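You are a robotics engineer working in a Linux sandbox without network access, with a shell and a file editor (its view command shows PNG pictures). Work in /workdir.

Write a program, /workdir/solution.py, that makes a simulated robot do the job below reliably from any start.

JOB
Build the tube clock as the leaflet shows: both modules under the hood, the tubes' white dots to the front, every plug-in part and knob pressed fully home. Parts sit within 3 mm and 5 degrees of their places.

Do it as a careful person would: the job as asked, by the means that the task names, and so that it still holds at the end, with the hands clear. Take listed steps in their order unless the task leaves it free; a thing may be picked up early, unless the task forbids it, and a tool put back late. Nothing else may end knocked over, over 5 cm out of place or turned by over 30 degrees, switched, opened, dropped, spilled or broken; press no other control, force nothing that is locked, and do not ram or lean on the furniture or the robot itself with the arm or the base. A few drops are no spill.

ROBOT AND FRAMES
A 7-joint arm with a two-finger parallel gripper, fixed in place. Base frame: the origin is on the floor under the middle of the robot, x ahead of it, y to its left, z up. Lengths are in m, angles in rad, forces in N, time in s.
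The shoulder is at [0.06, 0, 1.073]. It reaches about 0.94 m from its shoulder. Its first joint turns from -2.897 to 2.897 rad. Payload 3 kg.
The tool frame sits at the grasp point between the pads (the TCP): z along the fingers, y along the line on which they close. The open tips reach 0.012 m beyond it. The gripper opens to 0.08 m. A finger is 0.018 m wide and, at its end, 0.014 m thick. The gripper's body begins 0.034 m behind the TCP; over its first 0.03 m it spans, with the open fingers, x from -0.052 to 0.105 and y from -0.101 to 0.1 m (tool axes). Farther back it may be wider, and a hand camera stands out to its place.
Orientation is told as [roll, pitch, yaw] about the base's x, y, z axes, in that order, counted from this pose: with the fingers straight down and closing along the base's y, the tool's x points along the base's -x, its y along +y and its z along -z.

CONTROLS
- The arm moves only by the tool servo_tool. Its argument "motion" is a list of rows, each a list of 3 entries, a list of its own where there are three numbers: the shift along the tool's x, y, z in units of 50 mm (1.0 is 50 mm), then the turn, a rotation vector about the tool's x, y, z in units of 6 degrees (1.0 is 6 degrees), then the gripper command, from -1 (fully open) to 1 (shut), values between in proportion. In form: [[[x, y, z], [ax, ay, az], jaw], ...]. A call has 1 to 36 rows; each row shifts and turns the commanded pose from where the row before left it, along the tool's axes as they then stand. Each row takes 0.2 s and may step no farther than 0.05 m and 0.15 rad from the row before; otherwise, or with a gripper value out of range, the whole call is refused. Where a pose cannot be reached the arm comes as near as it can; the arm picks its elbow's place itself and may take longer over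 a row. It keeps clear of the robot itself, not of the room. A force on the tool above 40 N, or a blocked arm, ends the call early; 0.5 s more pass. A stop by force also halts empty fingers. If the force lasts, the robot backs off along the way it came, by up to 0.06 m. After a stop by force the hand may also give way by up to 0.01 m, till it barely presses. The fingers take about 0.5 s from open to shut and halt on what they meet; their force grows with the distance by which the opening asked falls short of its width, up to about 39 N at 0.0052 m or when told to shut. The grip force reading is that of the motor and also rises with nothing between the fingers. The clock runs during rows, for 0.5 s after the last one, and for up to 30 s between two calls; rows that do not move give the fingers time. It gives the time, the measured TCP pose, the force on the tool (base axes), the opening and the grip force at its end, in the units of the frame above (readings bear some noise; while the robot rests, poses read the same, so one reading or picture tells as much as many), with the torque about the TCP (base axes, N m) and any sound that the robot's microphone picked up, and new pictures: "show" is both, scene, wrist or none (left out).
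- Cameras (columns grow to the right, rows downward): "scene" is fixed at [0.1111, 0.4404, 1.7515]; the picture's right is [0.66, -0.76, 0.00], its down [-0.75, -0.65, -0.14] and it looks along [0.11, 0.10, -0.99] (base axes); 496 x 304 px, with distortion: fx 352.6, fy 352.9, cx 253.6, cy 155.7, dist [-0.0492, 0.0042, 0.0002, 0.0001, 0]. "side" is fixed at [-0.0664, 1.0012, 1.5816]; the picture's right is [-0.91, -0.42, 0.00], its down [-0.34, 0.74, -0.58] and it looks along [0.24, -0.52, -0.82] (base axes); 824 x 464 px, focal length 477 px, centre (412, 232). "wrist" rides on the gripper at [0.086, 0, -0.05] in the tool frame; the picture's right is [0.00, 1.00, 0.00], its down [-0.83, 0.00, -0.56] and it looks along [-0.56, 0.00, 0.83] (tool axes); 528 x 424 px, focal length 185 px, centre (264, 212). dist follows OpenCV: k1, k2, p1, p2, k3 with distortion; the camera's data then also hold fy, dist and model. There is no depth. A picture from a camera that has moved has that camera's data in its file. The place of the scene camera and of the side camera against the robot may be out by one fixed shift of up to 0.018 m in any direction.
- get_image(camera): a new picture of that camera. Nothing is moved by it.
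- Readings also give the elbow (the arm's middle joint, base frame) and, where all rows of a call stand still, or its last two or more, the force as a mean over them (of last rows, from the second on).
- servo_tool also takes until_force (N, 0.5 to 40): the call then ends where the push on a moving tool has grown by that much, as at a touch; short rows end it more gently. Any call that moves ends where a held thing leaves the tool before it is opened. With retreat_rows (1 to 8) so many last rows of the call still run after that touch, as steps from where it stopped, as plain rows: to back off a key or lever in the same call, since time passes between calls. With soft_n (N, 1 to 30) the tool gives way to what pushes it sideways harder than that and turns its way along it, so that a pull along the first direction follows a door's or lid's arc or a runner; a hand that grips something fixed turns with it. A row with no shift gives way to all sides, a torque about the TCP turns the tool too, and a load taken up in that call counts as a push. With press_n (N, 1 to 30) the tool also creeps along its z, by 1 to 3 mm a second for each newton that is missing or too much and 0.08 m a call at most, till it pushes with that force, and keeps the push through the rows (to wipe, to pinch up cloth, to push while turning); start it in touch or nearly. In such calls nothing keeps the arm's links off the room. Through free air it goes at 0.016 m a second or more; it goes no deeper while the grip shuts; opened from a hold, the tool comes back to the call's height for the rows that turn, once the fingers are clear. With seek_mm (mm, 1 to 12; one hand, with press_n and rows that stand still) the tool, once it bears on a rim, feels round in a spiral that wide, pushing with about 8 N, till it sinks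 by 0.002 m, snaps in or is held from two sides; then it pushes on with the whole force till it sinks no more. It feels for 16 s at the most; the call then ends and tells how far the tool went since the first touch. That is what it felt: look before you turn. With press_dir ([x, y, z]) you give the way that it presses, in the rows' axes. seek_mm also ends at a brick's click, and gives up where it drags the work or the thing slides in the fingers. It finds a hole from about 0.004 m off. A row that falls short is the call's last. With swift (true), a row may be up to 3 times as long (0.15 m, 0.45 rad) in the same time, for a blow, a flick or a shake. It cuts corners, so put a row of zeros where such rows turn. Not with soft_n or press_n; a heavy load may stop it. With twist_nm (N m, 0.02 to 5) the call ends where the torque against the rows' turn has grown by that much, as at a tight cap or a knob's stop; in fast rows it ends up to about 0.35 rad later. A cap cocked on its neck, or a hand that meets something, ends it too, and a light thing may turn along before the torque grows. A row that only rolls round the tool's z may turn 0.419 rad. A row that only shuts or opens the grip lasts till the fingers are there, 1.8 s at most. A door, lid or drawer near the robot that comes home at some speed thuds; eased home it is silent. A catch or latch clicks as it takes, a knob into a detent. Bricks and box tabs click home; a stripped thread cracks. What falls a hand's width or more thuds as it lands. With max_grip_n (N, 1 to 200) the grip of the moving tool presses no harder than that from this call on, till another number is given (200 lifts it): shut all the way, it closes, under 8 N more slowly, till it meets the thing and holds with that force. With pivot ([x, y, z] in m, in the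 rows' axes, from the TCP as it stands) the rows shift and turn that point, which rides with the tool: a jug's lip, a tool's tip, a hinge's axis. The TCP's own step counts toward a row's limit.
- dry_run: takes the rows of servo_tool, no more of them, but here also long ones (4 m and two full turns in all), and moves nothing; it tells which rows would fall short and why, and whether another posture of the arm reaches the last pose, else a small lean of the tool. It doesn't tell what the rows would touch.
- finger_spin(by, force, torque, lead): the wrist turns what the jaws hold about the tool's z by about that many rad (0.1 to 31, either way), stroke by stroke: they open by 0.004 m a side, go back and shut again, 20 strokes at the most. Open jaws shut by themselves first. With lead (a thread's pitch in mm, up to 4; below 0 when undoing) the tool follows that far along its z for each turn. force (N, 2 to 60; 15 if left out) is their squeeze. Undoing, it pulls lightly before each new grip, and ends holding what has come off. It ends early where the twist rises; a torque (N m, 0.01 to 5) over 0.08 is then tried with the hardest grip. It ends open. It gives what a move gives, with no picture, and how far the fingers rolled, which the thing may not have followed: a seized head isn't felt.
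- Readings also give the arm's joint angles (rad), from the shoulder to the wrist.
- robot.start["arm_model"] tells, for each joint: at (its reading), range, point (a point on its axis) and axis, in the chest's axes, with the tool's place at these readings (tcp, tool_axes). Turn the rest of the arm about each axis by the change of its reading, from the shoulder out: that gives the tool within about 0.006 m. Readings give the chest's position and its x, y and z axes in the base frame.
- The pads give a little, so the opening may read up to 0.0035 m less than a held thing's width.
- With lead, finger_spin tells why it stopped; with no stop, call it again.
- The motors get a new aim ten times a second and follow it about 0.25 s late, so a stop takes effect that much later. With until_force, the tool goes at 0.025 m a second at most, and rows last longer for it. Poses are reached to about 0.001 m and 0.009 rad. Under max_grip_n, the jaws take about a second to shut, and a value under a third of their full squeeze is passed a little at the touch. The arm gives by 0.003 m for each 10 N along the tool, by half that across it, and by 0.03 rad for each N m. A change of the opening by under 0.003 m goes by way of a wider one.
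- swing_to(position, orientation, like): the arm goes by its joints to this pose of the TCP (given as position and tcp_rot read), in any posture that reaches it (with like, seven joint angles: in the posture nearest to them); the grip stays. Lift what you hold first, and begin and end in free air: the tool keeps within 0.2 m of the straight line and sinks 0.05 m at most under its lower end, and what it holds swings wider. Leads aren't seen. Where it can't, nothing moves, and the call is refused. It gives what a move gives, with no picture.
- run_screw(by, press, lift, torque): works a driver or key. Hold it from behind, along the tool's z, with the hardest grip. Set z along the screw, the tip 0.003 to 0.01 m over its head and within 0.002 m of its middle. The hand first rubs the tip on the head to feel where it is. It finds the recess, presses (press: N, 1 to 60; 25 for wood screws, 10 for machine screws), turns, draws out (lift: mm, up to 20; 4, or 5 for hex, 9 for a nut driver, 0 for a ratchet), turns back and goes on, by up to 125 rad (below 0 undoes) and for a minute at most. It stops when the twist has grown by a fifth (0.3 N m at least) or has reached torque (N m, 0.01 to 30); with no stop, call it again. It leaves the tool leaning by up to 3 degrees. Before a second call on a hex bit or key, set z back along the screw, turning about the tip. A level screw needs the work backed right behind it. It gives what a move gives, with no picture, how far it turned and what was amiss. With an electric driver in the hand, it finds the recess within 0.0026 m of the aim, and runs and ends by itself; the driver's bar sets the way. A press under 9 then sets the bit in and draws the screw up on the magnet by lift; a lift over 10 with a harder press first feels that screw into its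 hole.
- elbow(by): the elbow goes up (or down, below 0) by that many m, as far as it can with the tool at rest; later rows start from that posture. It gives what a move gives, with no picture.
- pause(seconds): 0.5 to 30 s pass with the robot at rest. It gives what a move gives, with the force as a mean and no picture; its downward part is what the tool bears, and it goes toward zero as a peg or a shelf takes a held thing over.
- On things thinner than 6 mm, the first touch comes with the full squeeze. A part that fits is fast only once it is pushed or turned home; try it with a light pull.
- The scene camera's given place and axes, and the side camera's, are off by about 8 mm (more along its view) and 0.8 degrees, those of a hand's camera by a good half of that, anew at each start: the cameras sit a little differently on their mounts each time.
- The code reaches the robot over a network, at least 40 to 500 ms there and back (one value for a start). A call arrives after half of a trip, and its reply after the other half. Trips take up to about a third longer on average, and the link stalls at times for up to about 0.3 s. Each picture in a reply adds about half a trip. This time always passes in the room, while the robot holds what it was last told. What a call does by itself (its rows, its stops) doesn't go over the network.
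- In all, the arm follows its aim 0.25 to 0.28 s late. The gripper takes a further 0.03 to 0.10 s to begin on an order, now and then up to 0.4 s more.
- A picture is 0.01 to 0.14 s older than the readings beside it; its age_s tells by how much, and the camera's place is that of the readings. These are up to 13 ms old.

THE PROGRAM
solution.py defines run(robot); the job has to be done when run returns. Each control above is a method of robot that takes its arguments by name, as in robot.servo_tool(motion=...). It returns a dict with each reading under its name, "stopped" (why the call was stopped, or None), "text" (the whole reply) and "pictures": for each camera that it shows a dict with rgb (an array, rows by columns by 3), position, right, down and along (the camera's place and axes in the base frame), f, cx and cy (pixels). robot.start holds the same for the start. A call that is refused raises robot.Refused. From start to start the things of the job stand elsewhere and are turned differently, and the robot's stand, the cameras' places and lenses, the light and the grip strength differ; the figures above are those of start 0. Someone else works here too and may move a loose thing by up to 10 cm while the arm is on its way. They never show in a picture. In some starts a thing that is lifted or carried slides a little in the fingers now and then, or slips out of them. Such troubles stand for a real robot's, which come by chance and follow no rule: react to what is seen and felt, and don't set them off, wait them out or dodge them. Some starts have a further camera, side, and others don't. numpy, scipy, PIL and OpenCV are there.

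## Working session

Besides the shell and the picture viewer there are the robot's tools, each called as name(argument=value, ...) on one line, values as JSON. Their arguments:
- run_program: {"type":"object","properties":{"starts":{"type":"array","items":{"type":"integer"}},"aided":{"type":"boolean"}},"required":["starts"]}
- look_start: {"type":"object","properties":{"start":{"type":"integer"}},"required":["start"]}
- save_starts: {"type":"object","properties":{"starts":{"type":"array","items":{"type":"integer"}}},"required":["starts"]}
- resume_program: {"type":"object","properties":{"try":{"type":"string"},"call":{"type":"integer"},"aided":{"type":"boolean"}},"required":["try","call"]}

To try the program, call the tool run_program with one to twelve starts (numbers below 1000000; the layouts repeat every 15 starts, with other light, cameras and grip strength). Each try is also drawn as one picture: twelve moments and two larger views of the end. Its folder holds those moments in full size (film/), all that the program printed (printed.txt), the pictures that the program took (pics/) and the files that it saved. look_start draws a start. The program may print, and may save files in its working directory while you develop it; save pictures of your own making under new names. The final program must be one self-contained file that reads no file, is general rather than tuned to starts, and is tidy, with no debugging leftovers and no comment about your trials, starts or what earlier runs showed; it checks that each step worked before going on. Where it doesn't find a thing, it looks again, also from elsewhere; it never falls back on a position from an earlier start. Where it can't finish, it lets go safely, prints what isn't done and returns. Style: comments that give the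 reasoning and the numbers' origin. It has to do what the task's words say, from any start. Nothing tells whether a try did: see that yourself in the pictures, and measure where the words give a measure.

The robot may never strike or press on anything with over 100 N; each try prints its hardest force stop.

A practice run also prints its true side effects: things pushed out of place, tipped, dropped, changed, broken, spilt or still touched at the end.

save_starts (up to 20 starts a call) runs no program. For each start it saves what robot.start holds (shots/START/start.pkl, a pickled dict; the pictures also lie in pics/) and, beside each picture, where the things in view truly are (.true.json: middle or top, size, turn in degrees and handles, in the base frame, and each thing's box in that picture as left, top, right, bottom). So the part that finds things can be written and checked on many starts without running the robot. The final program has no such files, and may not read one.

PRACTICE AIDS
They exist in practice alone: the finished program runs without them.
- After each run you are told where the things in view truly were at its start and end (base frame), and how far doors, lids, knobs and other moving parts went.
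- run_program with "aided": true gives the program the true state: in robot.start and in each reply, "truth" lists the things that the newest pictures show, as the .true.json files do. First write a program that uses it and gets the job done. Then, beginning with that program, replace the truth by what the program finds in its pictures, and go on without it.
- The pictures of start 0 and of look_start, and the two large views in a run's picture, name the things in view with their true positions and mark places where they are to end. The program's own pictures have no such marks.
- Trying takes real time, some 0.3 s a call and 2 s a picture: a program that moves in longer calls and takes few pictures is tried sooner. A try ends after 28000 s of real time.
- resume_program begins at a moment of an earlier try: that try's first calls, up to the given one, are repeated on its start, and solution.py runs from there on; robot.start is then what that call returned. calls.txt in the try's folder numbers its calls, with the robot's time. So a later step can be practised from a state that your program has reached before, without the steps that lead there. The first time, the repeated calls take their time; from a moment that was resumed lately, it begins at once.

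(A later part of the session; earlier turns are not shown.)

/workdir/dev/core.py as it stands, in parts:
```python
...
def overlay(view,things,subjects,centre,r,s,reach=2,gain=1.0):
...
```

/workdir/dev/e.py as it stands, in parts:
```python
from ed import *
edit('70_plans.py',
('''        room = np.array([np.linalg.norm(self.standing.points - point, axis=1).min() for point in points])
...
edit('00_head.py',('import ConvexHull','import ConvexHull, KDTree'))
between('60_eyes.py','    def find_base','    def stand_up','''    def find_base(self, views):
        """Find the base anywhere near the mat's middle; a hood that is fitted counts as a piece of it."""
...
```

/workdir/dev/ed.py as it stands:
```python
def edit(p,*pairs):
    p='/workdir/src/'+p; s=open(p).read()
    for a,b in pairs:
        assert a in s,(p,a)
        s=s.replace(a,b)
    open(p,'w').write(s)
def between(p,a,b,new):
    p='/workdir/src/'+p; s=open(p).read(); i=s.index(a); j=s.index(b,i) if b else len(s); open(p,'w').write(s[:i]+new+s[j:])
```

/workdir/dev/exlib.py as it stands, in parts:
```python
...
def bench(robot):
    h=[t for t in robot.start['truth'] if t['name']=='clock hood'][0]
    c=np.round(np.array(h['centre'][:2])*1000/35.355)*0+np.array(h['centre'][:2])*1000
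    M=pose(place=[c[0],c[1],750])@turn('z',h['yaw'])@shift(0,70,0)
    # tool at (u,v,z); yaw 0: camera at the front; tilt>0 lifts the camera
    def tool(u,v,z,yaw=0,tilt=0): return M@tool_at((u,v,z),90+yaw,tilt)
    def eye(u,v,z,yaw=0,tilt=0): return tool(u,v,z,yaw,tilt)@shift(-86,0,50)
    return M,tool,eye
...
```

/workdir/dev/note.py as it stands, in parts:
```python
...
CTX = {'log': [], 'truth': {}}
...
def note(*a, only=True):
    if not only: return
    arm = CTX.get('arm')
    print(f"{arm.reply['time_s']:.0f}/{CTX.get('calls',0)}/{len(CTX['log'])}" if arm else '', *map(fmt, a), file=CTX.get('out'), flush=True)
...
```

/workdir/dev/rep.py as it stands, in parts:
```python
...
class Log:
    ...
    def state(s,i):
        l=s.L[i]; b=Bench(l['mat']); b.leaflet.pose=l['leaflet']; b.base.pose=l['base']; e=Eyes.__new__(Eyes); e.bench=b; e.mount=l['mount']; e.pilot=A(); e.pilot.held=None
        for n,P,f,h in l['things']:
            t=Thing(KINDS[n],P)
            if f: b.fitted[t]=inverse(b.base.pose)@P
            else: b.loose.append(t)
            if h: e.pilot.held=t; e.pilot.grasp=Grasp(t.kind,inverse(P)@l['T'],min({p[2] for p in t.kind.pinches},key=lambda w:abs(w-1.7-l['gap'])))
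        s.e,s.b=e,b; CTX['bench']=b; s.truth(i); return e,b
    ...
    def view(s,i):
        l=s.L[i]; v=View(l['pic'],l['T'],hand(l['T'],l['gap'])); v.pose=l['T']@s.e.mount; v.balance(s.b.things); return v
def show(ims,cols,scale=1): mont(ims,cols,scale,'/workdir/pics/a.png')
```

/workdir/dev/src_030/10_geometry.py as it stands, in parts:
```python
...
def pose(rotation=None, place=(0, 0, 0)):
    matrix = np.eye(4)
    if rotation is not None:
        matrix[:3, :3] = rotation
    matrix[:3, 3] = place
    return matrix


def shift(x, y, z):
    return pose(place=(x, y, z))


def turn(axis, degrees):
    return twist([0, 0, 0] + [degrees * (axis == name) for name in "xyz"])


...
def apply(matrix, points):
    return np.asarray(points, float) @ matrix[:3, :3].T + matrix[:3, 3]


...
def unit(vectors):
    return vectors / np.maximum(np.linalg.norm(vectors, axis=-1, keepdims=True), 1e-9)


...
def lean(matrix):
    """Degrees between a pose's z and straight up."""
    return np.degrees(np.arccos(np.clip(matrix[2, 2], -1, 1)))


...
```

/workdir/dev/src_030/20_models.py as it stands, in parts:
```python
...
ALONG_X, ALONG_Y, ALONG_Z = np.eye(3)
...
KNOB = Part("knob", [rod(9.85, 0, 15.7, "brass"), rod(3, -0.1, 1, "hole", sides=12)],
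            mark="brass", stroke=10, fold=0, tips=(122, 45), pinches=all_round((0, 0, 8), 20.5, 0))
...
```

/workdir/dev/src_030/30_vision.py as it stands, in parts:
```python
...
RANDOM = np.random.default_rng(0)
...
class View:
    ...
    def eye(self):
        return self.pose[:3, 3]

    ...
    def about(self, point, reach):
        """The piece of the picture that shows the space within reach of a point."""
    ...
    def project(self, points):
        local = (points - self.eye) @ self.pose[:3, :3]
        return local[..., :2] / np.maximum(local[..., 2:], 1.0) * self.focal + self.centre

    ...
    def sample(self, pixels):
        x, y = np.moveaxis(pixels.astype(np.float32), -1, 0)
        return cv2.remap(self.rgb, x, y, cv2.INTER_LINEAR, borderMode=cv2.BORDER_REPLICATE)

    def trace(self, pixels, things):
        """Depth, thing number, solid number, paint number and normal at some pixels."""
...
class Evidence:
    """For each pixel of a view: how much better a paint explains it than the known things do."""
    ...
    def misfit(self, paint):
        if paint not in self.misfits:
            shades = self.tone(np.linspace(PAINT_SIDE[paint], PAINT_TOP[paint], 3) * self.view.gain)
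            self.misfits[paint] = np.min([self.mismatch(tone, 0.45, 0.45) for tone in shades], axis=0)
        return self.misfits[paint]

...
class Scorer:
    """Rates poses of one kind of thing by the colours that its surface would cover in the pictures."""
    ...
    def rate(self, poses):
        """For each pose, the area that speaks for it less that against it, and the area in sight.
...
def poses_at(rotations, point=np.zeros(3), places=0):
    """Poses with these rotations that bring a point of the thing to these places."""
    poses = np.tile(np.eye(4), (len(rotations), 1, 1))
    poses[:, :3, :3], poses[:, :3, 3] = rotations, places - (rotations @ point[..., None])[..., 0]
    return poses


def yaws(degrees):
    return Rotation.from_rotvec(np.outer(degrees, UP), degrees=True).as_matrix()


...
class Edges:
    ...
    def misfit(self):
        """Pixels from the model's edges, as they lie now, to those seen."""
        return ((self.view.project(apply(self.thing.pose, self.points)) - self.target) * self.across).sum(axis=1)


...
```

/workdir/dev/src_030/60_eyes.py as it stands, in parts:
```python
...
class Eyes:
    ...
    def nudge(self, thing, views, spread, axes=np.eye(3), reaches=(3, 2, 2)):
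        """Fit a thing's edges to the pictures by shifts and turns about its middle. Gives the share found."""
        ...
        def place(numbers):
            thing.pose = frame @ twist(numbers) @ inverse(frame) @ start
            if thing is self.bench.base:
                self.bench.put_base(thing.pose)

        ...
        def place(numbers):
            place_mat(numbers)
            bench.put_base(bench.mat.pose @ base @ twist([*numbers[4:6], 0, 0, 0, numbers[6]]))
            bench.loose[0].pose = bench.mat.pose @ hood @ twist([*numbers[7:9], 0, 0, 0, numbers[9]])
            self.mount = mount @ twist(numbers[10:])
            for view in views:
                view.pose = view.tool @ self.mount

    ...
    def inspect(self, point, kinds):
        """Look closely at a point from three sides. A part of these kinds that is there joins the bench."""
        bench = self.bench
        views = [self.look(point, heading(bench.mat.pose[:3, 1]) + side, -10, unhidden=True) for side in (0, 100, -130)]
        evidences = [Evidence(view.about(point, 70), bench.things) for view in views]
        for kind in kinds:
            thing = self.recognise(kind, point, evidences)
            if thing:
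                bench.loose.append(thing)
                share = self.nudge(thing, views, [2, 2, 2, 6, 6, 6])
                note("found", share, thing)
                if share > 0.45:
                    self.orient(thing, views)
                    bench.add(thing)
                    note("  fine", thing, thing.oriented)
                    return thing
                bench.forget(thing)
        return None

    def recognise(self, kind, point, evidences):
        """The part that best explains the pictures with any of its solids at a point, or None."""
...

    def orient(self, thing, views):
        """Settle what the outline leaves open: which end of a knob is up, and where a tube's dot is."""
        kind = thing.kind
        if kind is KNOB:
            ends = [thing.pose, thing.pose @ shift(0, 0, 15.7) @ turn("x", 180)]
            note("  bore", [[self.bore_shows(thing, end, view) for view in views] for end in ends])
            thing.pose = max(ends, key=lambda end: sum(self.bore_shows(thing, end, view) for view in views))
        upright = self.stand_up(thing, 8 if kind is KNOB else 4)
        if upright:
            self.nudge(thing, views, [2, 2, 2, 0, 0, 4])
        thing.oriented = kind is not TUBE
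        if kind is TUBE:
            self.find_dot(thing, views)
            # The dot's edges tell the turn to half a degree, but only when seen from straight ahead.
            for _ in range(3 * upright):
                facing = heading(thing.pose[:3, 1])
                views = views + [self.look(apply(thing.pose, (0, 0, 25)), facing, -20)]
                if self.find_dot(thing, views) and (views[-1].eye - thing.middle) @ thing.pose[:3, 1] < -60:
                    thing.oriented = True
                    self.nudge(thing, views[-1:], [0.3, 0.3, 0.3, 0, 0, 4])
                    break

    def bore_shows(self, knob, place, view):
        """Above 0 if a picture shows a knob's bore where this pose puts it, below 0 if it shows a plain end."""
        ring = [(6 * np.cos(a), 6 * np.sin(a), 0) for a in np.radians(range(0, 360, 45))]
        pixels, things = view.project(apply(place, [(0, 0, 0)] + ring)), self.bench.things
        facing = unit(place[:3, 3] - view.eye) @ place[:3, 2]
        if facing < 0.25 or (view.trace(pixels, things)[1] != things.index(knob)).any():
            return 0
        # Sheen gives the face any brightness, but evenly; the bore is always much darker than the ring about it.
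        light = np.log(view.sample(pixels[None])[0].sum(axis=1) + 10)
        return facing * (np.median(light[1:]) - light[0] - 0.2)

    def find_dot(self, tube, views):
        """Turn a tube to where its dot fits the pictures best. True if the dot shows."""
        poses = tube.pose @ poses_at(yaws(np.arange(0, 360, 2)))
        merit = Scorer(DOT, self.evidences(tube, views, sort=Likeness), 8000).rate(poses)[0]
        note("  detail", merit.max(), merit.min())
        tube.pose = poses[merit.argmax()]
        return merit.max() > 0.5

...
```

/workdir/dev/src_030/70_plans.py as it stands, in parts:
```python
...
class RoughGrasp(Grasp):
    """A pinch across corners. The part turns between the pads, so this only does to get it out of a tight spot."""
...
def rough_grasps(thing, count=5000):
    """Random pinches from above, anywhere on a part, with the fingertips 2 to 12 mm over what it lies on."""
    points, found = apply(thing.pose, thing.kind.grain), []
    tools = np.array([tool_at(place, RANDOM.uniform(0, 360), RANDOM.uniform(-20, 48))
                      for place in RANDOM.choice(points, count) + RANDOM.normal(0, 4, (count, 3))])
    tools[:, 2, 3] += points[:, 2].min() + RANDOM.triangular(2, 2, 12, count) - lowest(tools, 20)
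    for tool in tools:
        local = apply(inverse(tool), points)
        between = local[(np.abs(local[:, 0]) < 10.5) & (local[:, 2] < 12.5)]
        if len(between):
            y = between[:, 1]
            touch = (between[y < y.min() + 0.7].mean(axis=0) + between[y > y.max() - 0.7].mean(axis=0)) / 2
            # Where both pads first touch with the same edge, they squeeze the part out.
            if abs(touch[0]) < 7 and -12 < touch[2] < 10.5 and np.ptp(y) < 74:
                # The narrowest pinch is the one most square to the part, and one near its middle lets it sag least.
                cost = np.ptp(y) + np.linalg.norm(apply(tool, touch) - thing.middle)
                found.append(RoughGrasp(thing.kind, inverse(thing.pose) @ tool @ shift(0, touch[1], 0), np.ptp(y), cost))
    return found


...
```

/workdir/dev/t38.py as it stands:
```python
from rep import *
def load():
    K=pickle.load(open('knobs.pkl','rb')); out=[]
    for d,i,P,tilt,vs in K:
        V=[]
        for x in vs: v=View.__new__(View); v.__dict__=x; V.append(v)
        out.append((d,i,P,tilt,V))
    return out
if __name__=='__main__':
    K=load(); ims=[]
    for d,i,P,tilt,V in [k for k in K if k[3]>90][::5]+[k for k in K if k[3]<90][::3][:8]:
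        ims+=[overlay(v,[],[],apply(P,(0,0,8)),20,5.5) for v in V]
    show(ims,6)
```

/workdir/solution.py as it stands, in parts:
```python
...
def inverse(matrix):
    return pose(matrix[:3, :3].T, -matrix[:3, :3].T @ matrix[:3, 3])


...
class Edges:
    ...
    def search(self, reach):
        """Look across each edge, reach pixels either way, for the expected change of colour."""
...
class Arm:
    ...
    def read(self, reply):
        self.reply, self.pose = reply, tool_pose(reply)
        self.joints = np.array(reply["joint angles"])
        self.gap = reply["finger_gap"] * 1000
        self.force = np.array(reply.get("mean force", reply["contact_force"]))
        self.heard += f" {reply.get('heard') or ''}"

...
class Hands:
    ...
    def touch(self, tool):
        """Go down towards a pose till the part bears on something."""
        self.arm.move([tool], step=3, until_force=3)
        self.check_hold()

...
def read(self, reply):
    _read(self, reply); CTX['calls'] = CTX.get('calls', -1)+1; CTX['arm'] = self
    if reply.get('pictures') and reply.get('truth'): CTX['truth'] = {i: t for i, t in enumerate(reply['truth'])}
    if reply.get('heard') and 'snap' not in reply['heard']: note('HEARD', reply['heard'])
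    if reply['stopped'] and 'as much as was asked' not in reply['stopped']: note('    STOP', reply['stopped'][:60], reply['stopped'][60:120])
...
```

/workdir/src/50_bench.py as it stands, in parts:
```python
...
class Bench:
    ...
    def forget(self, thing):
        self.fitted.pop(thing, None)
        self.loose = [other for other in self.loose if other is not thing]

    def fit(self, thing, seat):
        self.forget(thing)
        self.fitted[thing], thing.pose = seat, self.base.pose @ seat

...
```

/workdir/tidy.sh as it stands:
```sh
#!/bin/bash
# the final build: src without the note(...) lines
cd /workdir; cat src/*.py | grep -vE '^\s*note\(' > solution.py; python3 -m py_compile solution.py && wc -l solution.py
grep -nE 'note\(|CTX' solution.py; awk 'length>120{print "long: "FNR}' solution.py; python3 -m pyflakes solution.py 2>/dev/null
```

```bash
cd /workdir && cat src/30_vision.py; cat dev/rep.py; cat dev/t39.py
```

```text
# ---------------------------------------------------------------------------
# Vision: pictures are compared with what the models would look like.
# ---------------------------------------------------------------------------

RANDOM = np.random.default_rng(0)


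def camera_pose(picture):
    left, _, right = np.linalg.svd(np.c_[picture["right"], picture["down"], picture["along"]])
    return pose(left @ right, np.asarray(picture["position"]) * 1000)


class View:
    """One picture with its camera; hand holds the gripper's pieces that are in the way."""

    def __init__(self, picture, tool=None, hand=()):
        self.focal = np.array([picture["f"], picture.get("fy", picture["f"])])
        # The given centre counts from the picture's corner, array indices from a pixel's middle.
        self.centre = np.array([picture["cx"], picture["cy"]]) - 0.5
        self.rgb = picture["rgb"].astype(np.float32)
        if "dist" in picture:
            self.rgb = cv2.undistort(self.rgb, self.lens, np.array(picture["dist"], float))
        self.size = np.array(self.rgb.shape[1::-1])
        self.pose = camera_pose(picture)
        self.tool, self.hand = tool, list(hand)
        self.gain = np.full(3, 0.85, np.float32)

    @property
    def eye(self):
        return self.pose[:3, 3]

    @property
    def lens(self):
        return np.array([[self.focal[0], 0, self.centre[0]], [0, self.focal[1], self.centre[1]], [0, 0, 1]])

    def about(self, point, reach):
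        """The piece of the picture that shows the space within reach of a point."""
        corners = self.project(point + np.array(list(itertools.product((-reach, reach), repeat=3))))
        low = np.clip(corners.min(axis=0), 0, self.size - 4).astype(int)
        high = np.clip(corners.max(axis=0), low + 4, self.size).astype(int)
        piece = copy.copy(self)
        piece.rgb, piece.size, piece.centre = self.rgb[low[1]:high[1], low[0]:high[0]], high - low, self.centre - low
        return piece

    def project(self, points):
        local = (points - self.eye) @ self.pose[:3, :3]
        return local[..., :2] / np.maximum(local[..., 2:], 1.0) * self.focal + self.centre

    def rays(self, pixels):
        flat = (pixels - self.centre) / self.focal
        return unit(np.c_[flat, np.ones(len(flat))]) @ self.pose[:3, :3].T

    def contains(self, pixels, border=2):
        return ((pixels >= border) & (pixels <= self.size - 1 - border)).all(axis=-1)

    def grid(self, step):
        return np.stack(np.meshgrid(*(np.arange(step / 2 - 0.5, n, step) for n in self.size)), axis=-1)

    def sample(self, pixels):
        x, y = np.moveaxis(pixels.astype(np.float32), -1, 0)
        return cv2.remap(self.rgb, x, y, cv2.INTER_LINEAR, borderMode=cv2.BORDER_REPLICATE)

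    def trace(self, pixels, things):
        """Depth, thing number, solid number, paint number and normal at some pixels."""
        rays = self.rays(pixels)
        depth, normal = np.full(len(rays), np.inf), np.zeros((len(rays), 3))
        owner, solid, paint = np.full((3, len(rays)), -1)
        for i, thing in enumerate(list(things) + self.hand):
            shape, rotation = thing.kind.looks, thing.pose[:3, :3]
            near = passing(self.eye, rays, apply(thing.pose, shape.middle), shape.radius)
            if len(near):
                reach, number, facing = shape.cast(apply(inverse(thing.pose), self.eye), rays[near] @ rotation)
                first = reach < depth[near]
                near = near[first]
                depth[near], owner[near], solid[near] = reach[first], i, number[first]
                paint[near] = thing.kind.paints[number[first]]
                normal[near] = facing[first] @ rotation.T
        return depth, owner, solid, paint, normal

    def balance(self, things):
        """Take the light's colour and the exposure from the mat and the table."""
        grid = self.grid(12).reshape(-1, 2)
        paint, normal = self.trace(grid, things)[3:]
        seen = self.sample(grid[None])[0]
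        for names in (["mat"], ["mat", "table"]):
            plain = np.isin(paint, [PAINT_NUMBER[name] for name in names]) & (normal[:, 2] > 0.9)
            if plain.sum() >= 40:
                self.gain = np.median(seen[plain] / shade(paint[plain], normal[plain]), axis=0)
                return


def shade(paint, normal):
    """The colour of paints on faces with these normals. The light comes from above."""
    up = np.clip(normal[..., 2:], -0.5, 1)
    return PAINT_SIDE[paint] + (PAINT_TOP[paint] - PAINT_SIDE[paint]) * up


class Evidence:
    """For each pixel of a view: how much better a paint explains it than the known things do."""

    def __init__(self, view, things):
        self.view = view
        step = 2 if view.size.prod() > 40000 else 1  # every other pixel does for a large picture
        grid = view.grid(step)
        depth, _, _, paint, normal = view.trace(grid.reshape(-1, 2), things)

        def full(values):
            image = values.reshape(*grid.shape[:2], -1).astype(np.float32)
            return cv2.resize(image, None, fx=step, fy=step)[:view.size[1], :view.size[0]]

        self.depth = full(np.minimum(depth, 5000))
        self.seen = self.tone(cv2.GaussianBlur(view.rgb, (0, 0), 0.6))
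        # Shadows darken what is known by much more than anything brightens it.
        odd = self.mismatch(self.tone(full(shade(paint, normal)) * view.gain), 0.6, 0.25)
        self.odd = np.where(full(paint < 0) > 0, 0.5, odd)
        # The leaflet's print has all colours, so it speaks for nothing.
        self.free, self.misfits = 1 - full(paint == PAINT_NUMBER["paper"]), {}
        for thing in things:
            if thing.kind in KIT and thing.kind is not HOOD:
                self.explain(thing)

    def tone(self, colour):
        """Logarithms make light a sum; the offset keeps grain in dark colours from counting much."""
        return np.log(np.minimum(colour, 255) + 20 * self.view.gain).astype(np.float32)

    def mismatch(self, expected, darker, brighter):
        """0 for the expected colour, near 1 for one that is off in hue or by more than the light's leeway."""
        change = self.seen - expected
        light = change.mean(axis=2)
        # Sheen and shade change a strong colour's hue more than a grey's.
        hue = change.var(axis=2) / (0.055 + 0.3 * expected.std(axis=-1)) ** 2
        return 1 - np.exp(-hue - np.square(np.square(light / np.where(light < 0, darker, brighter))))

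    def misfit(self, paint):
        if paint not in self.misfits:
            shades = self.tone(np.linspace(PAINT_SIDE[paint], PAINT_TOP[paint], 3) * self.view.gain)
            self.misfits[paint] = np.min([self.mismatch(tone, 0.45, 0.45) for tone in shades], axis=0)
        return self.misfits[paint]

    def favour(self, paint):
        # A pixel that is not the background's speaks for a part even where its paint is off.
        return (self.odd * 1.15 - 0.15 - self.misfit(paint) * 0.85) * self.free

    def explain(self, thing):
        """Keep the pixels of a thing that has been found from speaking for another."""
        corners = self.view.project(apply(thing.pose, thing.kind.body.points))
        if np.ptp(corners, axis=0).max() < 300:  # else it is beside or behind the camera
            cv2.fillConvexPoly(self.free, cv2.convexHull(np.round(corners).astype(np.int32)), 0)

    def locate(self, scaled):
        """Pixel numbers of points given as column, row and 1, times depth; and whether they are in sight."""
        depth = np.maximum(scaled[2], 1)
        x, y = scaled[0] / depth, scaled[1] / depth
        width, height = self.view.size
        inside = (x > 0) & (x < width - 1) & (y > 0) & (y < height - 1) & (depth > 20)
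        index = np.where(inside, np.rint(y) * width + np.rint(x), 0).astype(np.int32)
        stretch = 1 + ((x - self.view.centre[0]) ** 2 + (y - self.view.centre[1]) ** 2) / self.view.focal[0] ** 2
        return index, inside & (depth * np.sqrt(stretch) < self.depth.ravel()[index] + 4)

    @property
    def projection(self):
        return self.view.lens @ inverse(self.view.pose)[:3]


class Likeness(Evidence):
    """Evidence for a mark on a known thing: only the mark's own paint counts."""

    def favour(self, paint):
        return 1 - 2 * self.misfit(paint)


class Scorer:
    """Rates poses of one kind of thing by the colours that its surface would cover in the pictures."""

    def __init__(self, kind, evidences, count=200):
        points, self.normals, paints, self.areas = kind.skin(count)
        self.kind, self.evidences, self.small = kind, evidences, kind.body.radius < 50
        self.points = np.c_[points, np.ones(len(points))].T.astype(np.float32)
        self.heights = (points * self.normals).sum(axis=1)
        used, self.layer = np.unique(paints, return_inverse=True)
        self.favours = [np.array([evidence.favour(paint).ravel() for paint in used]) for evidence in evidences]

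    def rate(self, poses):
        """For each pose, the area that speaks for it less that against it, and the area in sight.

        Areas count as large as they show: in mm2 at a distance of 150 mm.
        """
        merit, sight = np.zeros((2, len(poses)))
        for evidence, favour in zip(self.evidences, self.favours):
            eye = np.einsum("nij,ni->nj", poses[:, :3, :3], evidence.view.eye - poses[:, :3, 3])
            distance = np.linalg.norm(eye - self.kind.body.middle, axis=1)[:, None]
            facing = (eye @ self.normals.T - self.heights) / distance * (150 / distance if self.small else 1) ** 2
            index, seen = evidence.locate((evidence.projection @ poses).astype(np.float32).swapaxes(0, 1) @ self.points)
            side = ((eye - self.kind.body.middle) @ SIDES.T).argmax(axis=1)
            area = np.maximum(facing, 0) * self.areas[side] * seen
            merit += (area * favour[self.layer, index]).sum(axis=1)
            sight += area.sum(axis=1)
        return merit, sight

    def quality(self, place):
        """Near 1 where the thing is, near -1 where it is not, near 0 out of sight."""
        merit, sight = self.rate(place[None])
        return merit[0] / (sight[0] + 50)

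    def climb(self, poses, spread, axes=np.eye(3), rounds=14, keep=60, budget=720, mend=lambda poses: poses):
        """The best pose. Each of the best guesses is varied by itself; fewer stay in from round to round.

        spread gives the first variation as shifts (mm) and turns (degrees) along the axes.
        mend makes impossible poses possible.
        """
        poses = mend(poses)
        middle, merits = self.kind.body.middle, self.rate(poses)[0]
        for scale, count in zip(np.geomspace(1, 0.15, rounds), np.geomspace(keep, 3, rounds).astype(int)):
            best = np.argsort(-merits)[:count]
            poses, merits, brood = poses[best], merits[best], budget // count
            young = np.repeat(poses, brood, axis=0)
            # Varying only some of the six numbers at a time succeeds more often.
            change = RANDOM.normal(size=(len(young), 6)) * (RANDOM.random((len(young), 6)) < 0.6) * spread * scale
            centres = young[:, :3, :3] @ middle + young[:, :3, 3] + change[:, :3] @ axes.T
            turns = Rotation.from_rotvec(change[:, 3:] @ axes.T, degrees=True).as_matrix() @ young[:, :3, :3]
            young = mend(poses_at(turns, middle, centres))
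            rated = self.rate(young)[0]
            heirs = rated.reshape(-1, brood).argmax(axis=1) + np.arange(len(poses)) * brood
            better = rated[heirs] > merits
            poses[better], merits[better] = young[heirs[better]], rated[heirs[better]]
        return poses[merits.argmax()]


def poses_at(rotations, point=np.zeros(3), places=0):
    """Poses with these rotations that bring a point of the thing to these places."""
    poses = np.tile(np.eye(4), (len(rotations), 1, 1))
    poses[:, :3, :3], poses[:, :3, 3] = rotations, places - (rotations @ point[..., None])[..., 0]
    return poses


def yaws(degrees):
    return Rotation.from_rotvec(np.outer(degrees, UP), degrees=True).as_matrix()


def resting(kind, count):
    """Random orientations of a part: a third upright, a third on a face of its hull, a third anyhow."""
    hull, third = kind.hull, count // 3
    normals = hull.surface(1.5)[1]
    down = np.vstack([np.tile(-UP, (third, 1)), normals[RANDOM.integers(len(normals), size=third)],
                      unit(RANDOM.normal(size=(count - 2 * third, 3)))])
    axis = unit(np.cross(down, -UP) + [1e-6, 0, 0])
    tipped = Rotation.from_rotvec(axis * np.arccos(np.clip(-down[:, 2:], -1, 1))).as_matrix()
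    return yaws(RANDOM.uniform(0, 360, count)) @ tipped


class Edges:
    """Points on a thing's visible edges, and where one picture shows each of them."""

    def __init__(self, view, thing, things, reach):
        self.view, self.thing = view, thing
        self.spread(things)
        self.target, self.weight = np.zeros((0, 2)), np.zeros(0)
        if len(self.points):
            self.search(reach)

    def spread(self, things):
        """Choose the points: on outlines and creases, unhidden, with unlike colours on their sides."""
        view, thing, shape = self.view, self.thing, self.thing.kind.looks
        facing = np.einsum("eki,ei->ek", shape.sides,
                           apply(inverse(thing.pose), view.eye) - shape.ends[:, 0]) > 0
        crease = (shape.sides[:, 0] * shape.sides[:, 1]).sum(axis=1) < 0.8
        drawn = (facing[:, 0] != facing[:, 1]) | (facing.all(axis=1) & crease)
        ends, owner = shape.ends[drawn], shape.owner[drawn]
        length = np.linalg.norm(ends[:, 1] - ends[:, 0], axis=1)
        distance = np.linalg.norm(apply(thing.pose, ends.mean(axis=1)) - view.eye, axis=1)
        # A point every 2 pixels, but no more than 60 on one edge.
        count = np.minimum(length * view.focal[0] / np.maximum(distance, 60) / 2, 60)
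        mark = np.arange(0.5, count.sum())
        edge = np.searchsorted(np.cumsum(count), mark)
        share = (np.cumsum(count)[edge] - mark) / count[edge]
        along = unit(ends[edge, 1] - ends[edge, 0])
        points = ends[edge, 0] + along * (share * length[edge])[:, None]
        pixels = view.project(apply(thing.pose, points))
        tangent = view.project(apply(thing.pose, points + 0.2 * along)) - pixels
        keep = view.contains(pixels, 5) & (np.linalg.norm(tangent, axis=1) > 0.02)
        points, pixels, owner = points[keep], pixels[keep], owner[edge][keep]
        across = unit(tangent[keep]) @ np.array([[0, 1], [-1, 0]])

        steps = np.array([-1.4, -0.15, 0.15, 1.4])
        probes = pixels[:, None] + steps[:, None] * across[:, None]
        depth, hit, solid, paint, normal = (column.reshape(len(points), 4, *column.shape[1:])
                                            for column in view.trace(probes.reshape(-1, 2), things))
        own = (hit == things.index(thing)) & (solid == owner[:, None])
        own &= np.abs(depth - np.linalg.norm(apply(thing.pose, points) - view.eye, axis=1)[:, None]) < 4
        # Whatever lies beyond the table is taken to be a middling grey.
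        paint[hit < 0] = PAINT_NUMBER["room"]
        colour = np.minimum(shade(paint, normal) * view.gain, 255)
        step = colour[:, 2] - colour[:, 1]
        wide = colour[:, 3] - colour[:, 0]
        # Where a second edge lies within a pixel and a half, the two blur into one.
        alone = np.linalg.norm(wide - step, axis=1) < 0.6 * np.linalg.norm(step, axis=1)
        keep = (own[:, 1:3].any(axis=1) & alone & (paint >= 0).all(axis=1) & (hit < len(things)).all(axis=1)
                & (np.linalg.norm(step, axis=1) > 14 * view.gain.mean()))
        self.points, self.pixels, self.across = points[keep], pixels[keep], across[keep]
        self.step, self.owner = step[keep], owner[keep]

    def search(self, reach):
        """Look across each edge, reach pixels either way, for the expected change of colour."""
        offsets = np.arange(-reach - 1.5, reach + 1.75, 0.5)
        line = self.pixels[:, None] + offsets[:, None] * self.across[:, None]
        beside = 0.8 * self.across[:, None, ::-1] * [1, -1]
        profile = sum(self.view.sample(line + k * beside) for k in (-1, 0, 1)) / 3
        change = profile[:, 4:] - profile[:, :-4]
        offsets = offsets[2:-2]
        rise = (change * unit(self.step)[:, None]).sum(axis=2)
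        likeness = np.clip(rise / (np.linalg.norm(change, axis=2) + 3), 0, 1)
        expected = np.linalg.norm(self.step, axis=1)
        inner = rise[:, 1:-1]
        peak = (inner >= rise[:, :-2]) & (inner > rise[:, 2:])
        merit = (np.minimum(inner, 1.2 * expected[:, None]) * likeness[:, 1:-1] ** 2 * peak
                 * np.exp(-0.5 * (offsets[1:-1] / reach) ** 2))
        best, rows = merit.argmax(axis=1) + 1, np.arange(len(merit))
        before, top, after = (rise[rows, best + k] for k in (-1, 0, 1))
        vertex = 0.25 * (before - after) / np.minimum(before - 2 * top + after, -1e-6)
        self.target = self.pixels + (offsets[best] + np.clip(vertex, -0.25, 0.25))[:, None] * self.across
        found = merit.max(axis=1) > np.maximum(0.15 * expected, 5)
        # Grain moves a faint edge more than a strong one.
        self.weight = found / (0.25 + 5 / np.maximum(top, 1))

    def misfit(self):
        """Pixels from the model's edges, as they lie now, to those seen."""
        return ((self.view.project(apply(self.thing.pose, self.points)) - self.target) * self.across).sum(axis=1)


def adjust(views, subjects, things, place, spread, reaches):
    """Find the numbers at which place(numbers) makes the subjects' edges match the pictures.

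    spread is how far each number is believed to be from zero beforehand. Gives the numbers
    and the share of the edge points that are found within a pixel.
    """
    spread = np.asarray(spread, float)
    numbers = np.zeros(len(spread))
    for reach in reaches:
        place(numbers)
        edges = [Edges(view, subject, things, reach) for view in views for subject in subjects]
        # Neighbouring points share their errors; about four of them count as one.
        weight = np.concatenate([e.weight for e in edges]) / 2
        if np.count_nonzero(weight) < 8:
            return numbers, 0.0

        def misfit(trial):
            place(trial)
            return np.concatenate([e.misfit() for e in edges])

        error = misfit(numbers)
        slope = np.array([misfit(numbers + 0.01 * row) - error for row in np.eye(len(spread))]).T / 0.01
        change = np.zeros(len(spread))
        for tolerance in np.geomspace(reach, max(1.0, reach / 4), 5):
            trust = weight ** 2 / (1 + ((error + slope @ change) / tolerance) ** 2) ** 2
            change = -np.linalg.solve((slope.T * trust) @ slope + np.diag(spread ** -2),
                                      (slope.T * trust) @ error + numbers / spread ** 2)
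        numbers = numbers + change
    return numbers, float(np.mean((np.abs(misfit(numbers)) < 1) & (weight > 0)))
from core import *
class A: pass
KINDS={k.name:k for k in KIT}
class Log:
    def __init__(s,run):
        s.D=pickle.load(open(glob.glob(f'/workdir/runs/{run}*')[0]+'/log.pkl','rb')); s.L=s.D['log']
    def state(s,i):
        l=s.L[i]; b=Bench(l['mat']); b.leaflet.pose=l['leaflet']; b.base.pose=l['base']; e=Eyes.__new__(Eyes); e.bench=b; e.mount=l['mount']; e.pilot=A(); e.pilot.held=None
        for n,P,f,h in l['things']:
            t=Thing(KINDS[n],P)
            if f: b.fitted[t]=inverse(b.base.pose)@P
            else: b.loose.append(t)
            if h: e.pilot.held=t; e.pilot.grasp=Grasp(t.kind,inverse(P)@l['T'],min({p[2] for p in t.kind.pinches},key=lambda w:abs(w-1.7-l['gap'])))
        s.e,s.b=e,b; CTX['bench']=b; s.truth(i); return e,b
    def truth(s,i): CTX['truth']=dict(enumerate(s.L[i]['truth'] or []))
    def view(s,i):
        l=s.L[i]; v=View(l['pic'],l['T'],hand(l['T'],l['gap'])); v.pose=l['T']@s.e.mount; v.balance(s.b.things); return v
def show(ims,cols,scale=1): mont(ims,cols,scale,'/workdir/pics/a.png')
from t38 import *
for d,i,P,tilt,V in load():
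    e=Eyes.__new__(Eyes); e.bench=A(); t=Thing(KNOB,P); e.bench.things=[t]
    print(d[-3:],tilt,'%.0f'%lean(P),*[np.array([e.bore_shows(t,E,v) for v in V]) for E in (P@shift(0,0,15.7)@turn('x',180),)],end=' | ')
```

```bash
cd /workdir && cat dev/t38.py; cat > dev/t45.py <<'EOF'
from rep import *
import re,os
# all inspections of knobs in logs: (run, index after third view, true centre, tilt)
def cases():
    out=[]
    for f in sorted(glob.glob('/workdir/runs/0[2-9]*/notes.txt')):
        d=os.path.dirname(f)
        if not os.path.exists(d+'/log.pkl'): continue
        for l in open(f):
            m=re.match(r'\d+/\d+/(\d+) found \S+ <knob \(([^)]*)\) t(\S+) y\S+ err\(([^)]*)\) t(\d+)',l)
            if m and np.abs(np.array(m[4].split(),float)).max()<8: out.append((os.path.basename(d),int(m[1]),np.array(m[2].split(),float),float(m[3]),int(m[5])))
    return out
if __name__=='__main__':
    C=cases(); odd=[c for c in C if c[4]>5 or c[3]>8]; plain=[c for c in C if not(c[4]>5 or c[3]>8)]
    print(len(C),[(c[0],c[1],c[3],c[4]) for c in odd])
    S=[]
    for r,i,p,t,T in odd+plain[-24:]:
        try:
            L=Log(r); L.L=L.L[i-3:i]; L.D=None; S.append((r,i,p,t,T,L))
        except Exception as e: print(r,e)
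    pickle.dump([(r,i,p,t,T,L.L) for r,i,p,t,T,L in S],open('/workdir/dev/knobs2.pkl','wb'))
EOF
cd dev && python3 t45.py
```

```text
from rep import *
def load():
    K=pickle.load(open('knobs.pkl','rb')); out=[]
    for d,i,P,tilt,vs in K:
        V=[]
        for x in vs: v=View.__new__(View); v.__dict__=x; V.append(v)
        out.append((d,i,P,tilt,V))
    return out
if __name__=='__main__':
    K=load(); ims=[]
    for d,i,P,tilt,V in [k for k in K if k[3]>90][::5]+[k for k in K if k[3]<90][::3][:8]:
        ims+=[overlay(v,[],[],apply(P,(0,0,8)),20,5.5) for v in V]
    show(ims,6)
61 [('030_start151', 83, 0.4, 180), ('030_start151', 97, 0.6, 180), ('030_start151', 111, 0.5, 180), ('030_start151', 125, 0.6, 180), ('030_start151', 139, 1.2, 180), ('030_start151', 153, 0.9, 180), ('030_start151', 164, 0.5, 180), ('030_start151', 178, 0.5, 180), ('030_start151', 189, 0.2, 180), ('030_start151', 203, 0.8, 180), ('030_start151', 222, 0.2, 180), ('030_start151', 236, 0.7, 180), ('030_start151', 260, 0.8, 180), ('030_start151', 274, 0.2, 180), ('030_start151', 288, 0.3, 180), ('030_start151', 308, 0.5, 180), ('030_start151', 322, 0.3, 180), ('030_start151', 336, 0.4, 180), ('030_start151', 343, 0.2, 180), ('037_start164', 49, 0.7, 180), ('037_start164', 54, 0.6, 180), ('037_start164', 59, 90.7, 90), ('037_start164', 64, 7.9, 90), ('037_start164', 75, 89.4, 90), ('037_start77777', 43, 20.9, 90)]
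```

```bash
cd /workdir/dev && cat > t46.py <<'EOF'
from rep import *
def load():
    for r,i,p,t,T,l in pickle.load(open('knobs2.pkl','rb')):
        L=Log.__new__(Log); L.L=l; yield r,i,p,t,T,L
if __name__=='__main__':
  ims=[]
  for r,i,p,t,T,L in load():
    if T!=90: continue
    e,b=L.state(2); V=[L.view(k) for k in range(3)]
    c=min((np.array(x['centre'])*1000 for x in L.L[2]['truth'] if 'knob' in x['name']),key=lambda c:np.linalg.norm(c-apply(b.mat.pose,p)))
    ims+=[overlay(v,[],[],c,26,4.5) for v in V]
  show(ims,6)
EOF
python3 t46.py
```

```text
(no output)
```

View /workdir/pics/a.png

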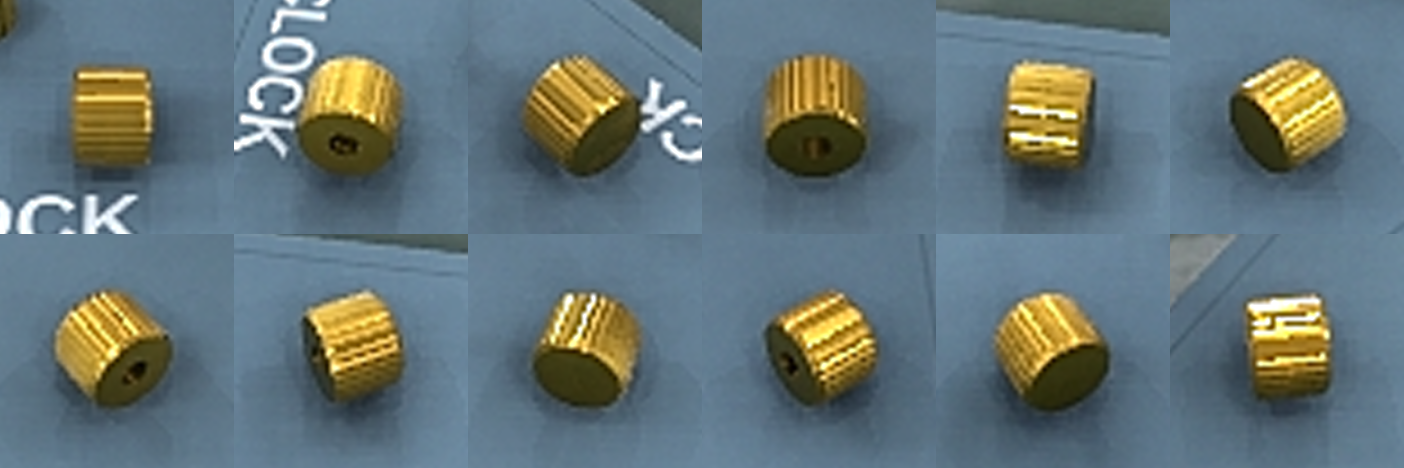

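```bash
cd /workdir/dev && cat > t47.py <<'EOF'
from t46 import *
for n,(r,i,p,t,T,L) in enumerate(load()):
    if T!=90 and n%4: continue
    e,b=L.state(2); V=[L.view(k) for k in range(3)]
    c=min((np.array(x['centre'])*1000 for x in L.L[2]['truth'] if 'knob' in x['name']),key=lambda c:np.linalg.norm(c-apply(b.mat.pose,p)))
    ev=[Evidence(v.about(c,70),b.things) for v in V]; t0=time.time()
    th=e.recognise(KNOB,c,ev); t1=time.time(); b.loose.append(th); sc=Scorer(KNOB,ev,1500); mid=th.middle
    starts=[th.pose]+list(poses_at(np.array([np.eye(3)]+[(turn('z',a)@turn('x',90))[:3,:3] for a in range(0,180,20)]),KNOB.body.middle,mid))
    R=[]
    for s in starts:
        th.pose=s; sh=e.nudge(th,V,[2,2,2,6,6,6]); R.append((sh,lean(th.pose),sc.rate(th.pose[None])[0][0],th.pose))
    th.pose=max(R,key=lambda r:r[0])[3]
    out=[]
    for P in (th.pose,th.pose@shift(0,0,15.7)@turn('x',180)):
        for v in V:
            f=unit(P[:3,3]-v.eye)@P[:3,2]
            if f>.25:
                pts=np.array([(r_*np.cos(a),r_*np.sin(a),0) for r_ in (1,2.5,5.5) for a in np.radians(range(0,360,45))])
                li=np.log(v.sample(v.project(apply(P,pts))[None])[0].sum(axis=1)+10)
                out.append('%.2f/%.2f'%(f,np.sqrt(np.mean((li[:16]-np.median(li[16:]))**2))))
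        out.append('|')
    print(r[-3:],T,' '.join('%.2f:%.0f:%.0f'%r[:3] for r in R[:2]+sorted(R[2:],key=lambda r:-r[0])[:2]),'%.1f %.1f'%(t1-t0,time.time()-t1),*out)
EOF
OMP_NUM_THREADS=1 python3 t47.py
```

```text
 quality 0.73
151 180 0.91:0:531 0.91:1:532 0.52:79:497 0.47:99:476 0.4 0.3 | 0.71/1.62 0.69/1.51 0.67/1.75 |
 quality 0.63
151 180 0.79:1:533 0.78:1:531 0.49:82:468 0.49:100:470 0.4 0.2 | 0.71/1.61 0.71/1.30 0.71/1.37 |
 quality 0.60
151 180 0.85:0:439 0.84:0:440 0.49:85:396 0.48:93:399 0.3 0.2 | 0.70/1.55 0.68/1.38 0.69/1.28 |
 quality 0.61
151 180 0.86:1:438 0.85:1:436 0.47:99:395 0.46:99:391 0.3 0.2 | 0.71/1.23 0.67/1.05 0.69/0.89 |
 quality 0.63
151 180 0.80:0:536 0.80:0:535 0.46:89:454 0.46:99:476 0.3 0.2 | 0.71/1.62 0.71/1.32 0.71/1.47 |
 quality 0.74
164 180 0.97:1:650 0.99:1:650 0.55:100:582 0.54:80:593 0.4 0.2 | 0.70/1.93 0.71/1.81 0.71/1.81 |
 quality 0.73
164 90 0.75:91:577 0.40:7:549 0.69:89:574 0.69:89:574 0.3 0.2 0.65/0.76 | 0.48/0.05 |
 quality 0.70
164 90 0.76:90:571 0.52:7:567 0.76:90:569 0.75:90:569 0.3 0.2 0.64/0.34 | 0.43/0.05 |
 quality 0.70
164 90 0.62:22:567 0.55:10:537 0.78:91:560 0.76:89:556 0.3 0.2 0.54/0.80 | 0.60/0.03 |
 quality 0.66
777 90 0.55:31:510 0.49:14:499 0.74:91:512 0.73:91:514 0.3 0.2 0.39/0.80 | 0.56/0.05 |
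 quality 0.64
158 0 0.88:0:552 0.89:0:553 0.51:79:505 0.50:87:477 0.3 0.2 | 0.73/0.02 0.70/0.02 0.69/0.00 |
 quality 0.70
160 0 0.94:2:607 0.92:2:608 0.58:83:553 0.53:94:540 0.3 0.2 | 0.71/0.02 0.74/0.01 0.67/0.07 |
 quality 0.60
162 0 0.87:2:519 0.81:1:518 0.49:80:480 0.46:85:462 0.3 0.2 | 0.72/0.01 0.74/0.01 0.67/0.02 |
 quality 0.63
151 0 0.82:1:453 0.87:2:452 0.51:93:407 0.50:94:412 0.3 0.2 | 0.70/0.02 0.72/0.01 0.65/0.00 |
 quality 0.77
164 0 0.92:1:702 0.93:1:707 0.52:97:647 0.51:99:636 0.3 0.2 | 0.70/0.01 0.67/0.01 0.70/0.01 |
 quality 0.62
777 0 0.89:2:455 0.88:2:458 0.53:89:406 0.52:99:413 0.3 0.2 | 0.70/0.01 0.71/0.01 0.65/0.00 |
```

```bash
cd /workdir && python3 - <<'EOF'
import sys; sys.path.insert(0,'dev')
from ed import *
edit('30_vision.py', ('np.log(np.minimum(colour, 255) + 20','np.log(np.clip(colour, 0, 255) + 20'))
edit('60_eyes.py', ('''                share = self.nudge(thing, views, [2, 2, 2, 6, 6, 6])
                note("found", share, thing)
                if share > 0.45:''','''                if self.align(thing, views) > 0.45:'''),
('''    def orient(self, thing, views):''','''    def align(self, thing, views):
        """Fit a part that the colours have found to its edges. Gives the share of them that shows."""
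        starts, fits = [thing.pose], []
        if thing.kind is KNOB:
            # A knob covers about the same pixels however it lies; only the rims of its ends tell.
            rotations = np.concatenate([[np.eye(3)], yaws(range(0, 180, 20)) @ turn("x", 90)[:3, :3]])
            starts += list(poses_at(rotations, KNOB.body.middle, thing.middle))
        for start in starts:
            thing.pose = start
            fits.append((self.nudge(thing, views, [2, 2, 2, 6, 6, 6]), thing.pose))
        share, thing.pose = max(fits, key=lambda fit: fit[0])
        note("found", share, thing)
        return share

    def orient(self, thing, views):'''))
between('60_eyes.py','    def bore_shows(self','    def find_dot(self','''    def bore_shows(self, knob, place, view):
        """Above 0 if a picture shows a knob's bore where this pose puts it, below 0 if it shows a plain end."""
        rings = np.array([yaws(range(0, 360, 45)) @ (radius * ALONG_X) for radius in (1, 2.5, 5.5)])
        pixels, things = view.project(apply(place, rings)), self.bench.things
        facing = unit(place[:3, 3] - view.eye) @ place[:3, 2]
        if facing < 0.25 or (view.trace(pixels.reshape(-1, 2), things)[1] != things.index(knob)).any():
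            return 0
        # Sheen gives a plain end any brightness, but evenly to 7 %; the bore differs from its rim by 30 % or more.
        light = np.log(view.sample(pixels).sum(axis=2) + 10)
        return facing * (np.sqrt(np.mean((light[:2] - np.median(light[2])) ** 2)) - 0.2)

''')
EOF
cd dev; cat > t48.py <<'EOF'
from t46 import *
CTX['out']=open('/dev/null','w')
for n,(r,i,p,t,T,L) in enumerate(load()):
    e,b=L.state(2); V=[L.view(k) for k in range(3)]
    c=min((np.array(x['centre'])*1000 for x in L.L[2]['truth'] if 'knob' in x['name']),key=lambda c:np.linalg.norm(c-apply(b.mat.pose,p)))
    for rep in range(4 if T==90 else 1):
        it=iter(V); e.look=lambda *a,**k: next(it)
        th=e.inspect(c+RANDOM.normal(0,4,3),[KNOB]); print(T, th and round(lean(th.pose)), end=' | '); b.forget(th)
EOF
OMP_NUM_THREADS=1 python3 t48.py; sed -n '/^def apply/,/^$/p' ../src/10_geometry.py; ls ../runs/*/log.pkl | wc -l; df -h /workdir | tail -1
```

```text
180 180 | 180 180 | 180 179 | 180 180 | 180 179 | 180 179 | 180 180 | 180 179 | 180 180 | 180 179 | 180 180 | 180 179 | 180 179 | 180 180 | 180 180 | 180 179 | 180 179 | 180 179 | 180 180 | 180 179 | 180 179 | 90 91 | 90 91 | 90 91 | 90 91 | 90 90 | 90 90 | 90 90 | 90 90 | 90 91 | 90 91 | 90 91 | 90 91 | 90 91 | 90 91 | 90 91 | 90 91 | 0 0 | 0 0 | 0 0 | 0 0 | 0 0 | 0 0 | 0 0 | 0 0 | 0 0 | 0 0 | 0 0 | 0 0 | 0 0 | 0 0 | 0 0 | 0 0 | 0 0 | 0 0 | 0 0 | 0 0 | 0 0 | 0 0 | 0 0 | 0 0 | def apply(matrix, points):
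    return np.asarray(points, float) @ matrix[:3, :3].T + matrix[:3, 3]

30
/dev/vda        252G  3.6G   78G   5% /
```

```bash
cd /workdir && ./tidy.sh && cp -r src dev/src_038 && cp solution.py dev/solution_038.py && python3 - <<'EOF'
import ast,re
s=open('/workdir/solution.py').read(); t=ast.parse(s)
names=[n.name for n in ast.walk(t) if isinstance(n,(ast.FunctionDef,ast.ClassDef))]+[x.id for n in t.body if isinstance(n,ast.Assign) for tg in n.targets for x in ast.walk(tg) if isinstance(x,ast.Name)]
names+=[x.attr for x in ast.walk(t) if isinstance(x,ast.Attribute) and isinstance(x.ctx,ast.Store)]
print('unused',[n for n in set(names) if len(re.findall(r'\b'+n+r'\b',s))<2])
print([l.strip() for l in s.split('\n') if re.search(r'truth|trial|open\(|pickle|earlier|\brun[s ]',l)])
EOF
```

```text
2190 solution.py
long: 1605
```

```bash
cd /workdir && sed -n 1605p solution.py && python3 - <<'EOF'
import sys; sys.path.insert(0,'dev')
from ed import *
edit('70_plans.py', ('''                found.append(RoughGrasp(thing.kind, inverse(thing.pose) @ tool @ shift(0, touch[1], 0), np.ptp(y), cost))''',
'''                centred = inverse(thing.pose) @ tool @ shift(0, touch[1], 0)
                found.append(RoughGrasp(thing.kind, centred, np.ptp(y), cost))'''))
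EOF
./tidy.sh; cp -r src dev/src_038 && cp solution.py dev/solution_038.py && python3 - <<'EOF'
import ast,re
s=open('/workdir/solution.py').read(); t=ast.parse(s)
names=[n.name for n in ast.walk(t) if isinstance(n,(ast.FunctionDef,ast.ClassDef))]+[x.id for n in t.body if isinstance(n,ast.Assign) for tg in n.targets for x in ast.walk(tg) if isinstance(x,ast.Name)]
names+=[x.attr for x in ast.walk(t) if isinstance(x,ast.Attribute) and isinstance(x.ctx,ast.Store)]
print('unused',[n for n in set(names) if len(re.findall(r'\b'+n+r'\b',s))<2])
for f in ast.walk(t):
    if isinstance(f,ast.FunctionDef):
        st={x.id for x in ast.walk(f) if isinstance(x,ast.Name) and isinstance(x.ctx,ast.Store)}|{a.arg for a in f.args.args}; ld={x.id for x in ast.walk(f) if isinstance(x,ast.Name) and isinstance(x.ctx,ast.Load)}
        if st-ld-{'_','self'}: print(f.name, st-ld-{'_','self'})
print([l.strip() for l in s.split('\n') if re.search(r'truth|trial|open\(|pickle|earlier|\brun[s ]',l)])
EOF
```

```text
                found.append(RoughGrasp(thing.kind, inverse(thing.pose) @ tool @ shift(0, touch[1], 0), np.ptp(y), cost))
2191 solution.py
unused ['run']
['def misfit(trial):', 'place(trial)', "# The forearm's thin half runs 60 to 110 mm left of the line from the elbow to the wrist.", '# Edges lead to the truth from 2 mm away; a wide swing is found by the colours first.']
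```

```bash
cd /workdir && python3 - <<'EOF'
import sys; sys.path.insert(0,'dev')
from ed import *
edit('30_vision.py', ('def misfit(trial):','def misfit(guess):'),('place(trial)','place(guess)'))
edit('60_eyes.py', ('Edges lead to the truth from','Edges lead to the right pose from'))
EOF
./tidy.sh; rm -r dev/src_038; cp -r src dev/src_038; cp solution.py dev/solution_038.py
```

```text
2191 solution.py
```

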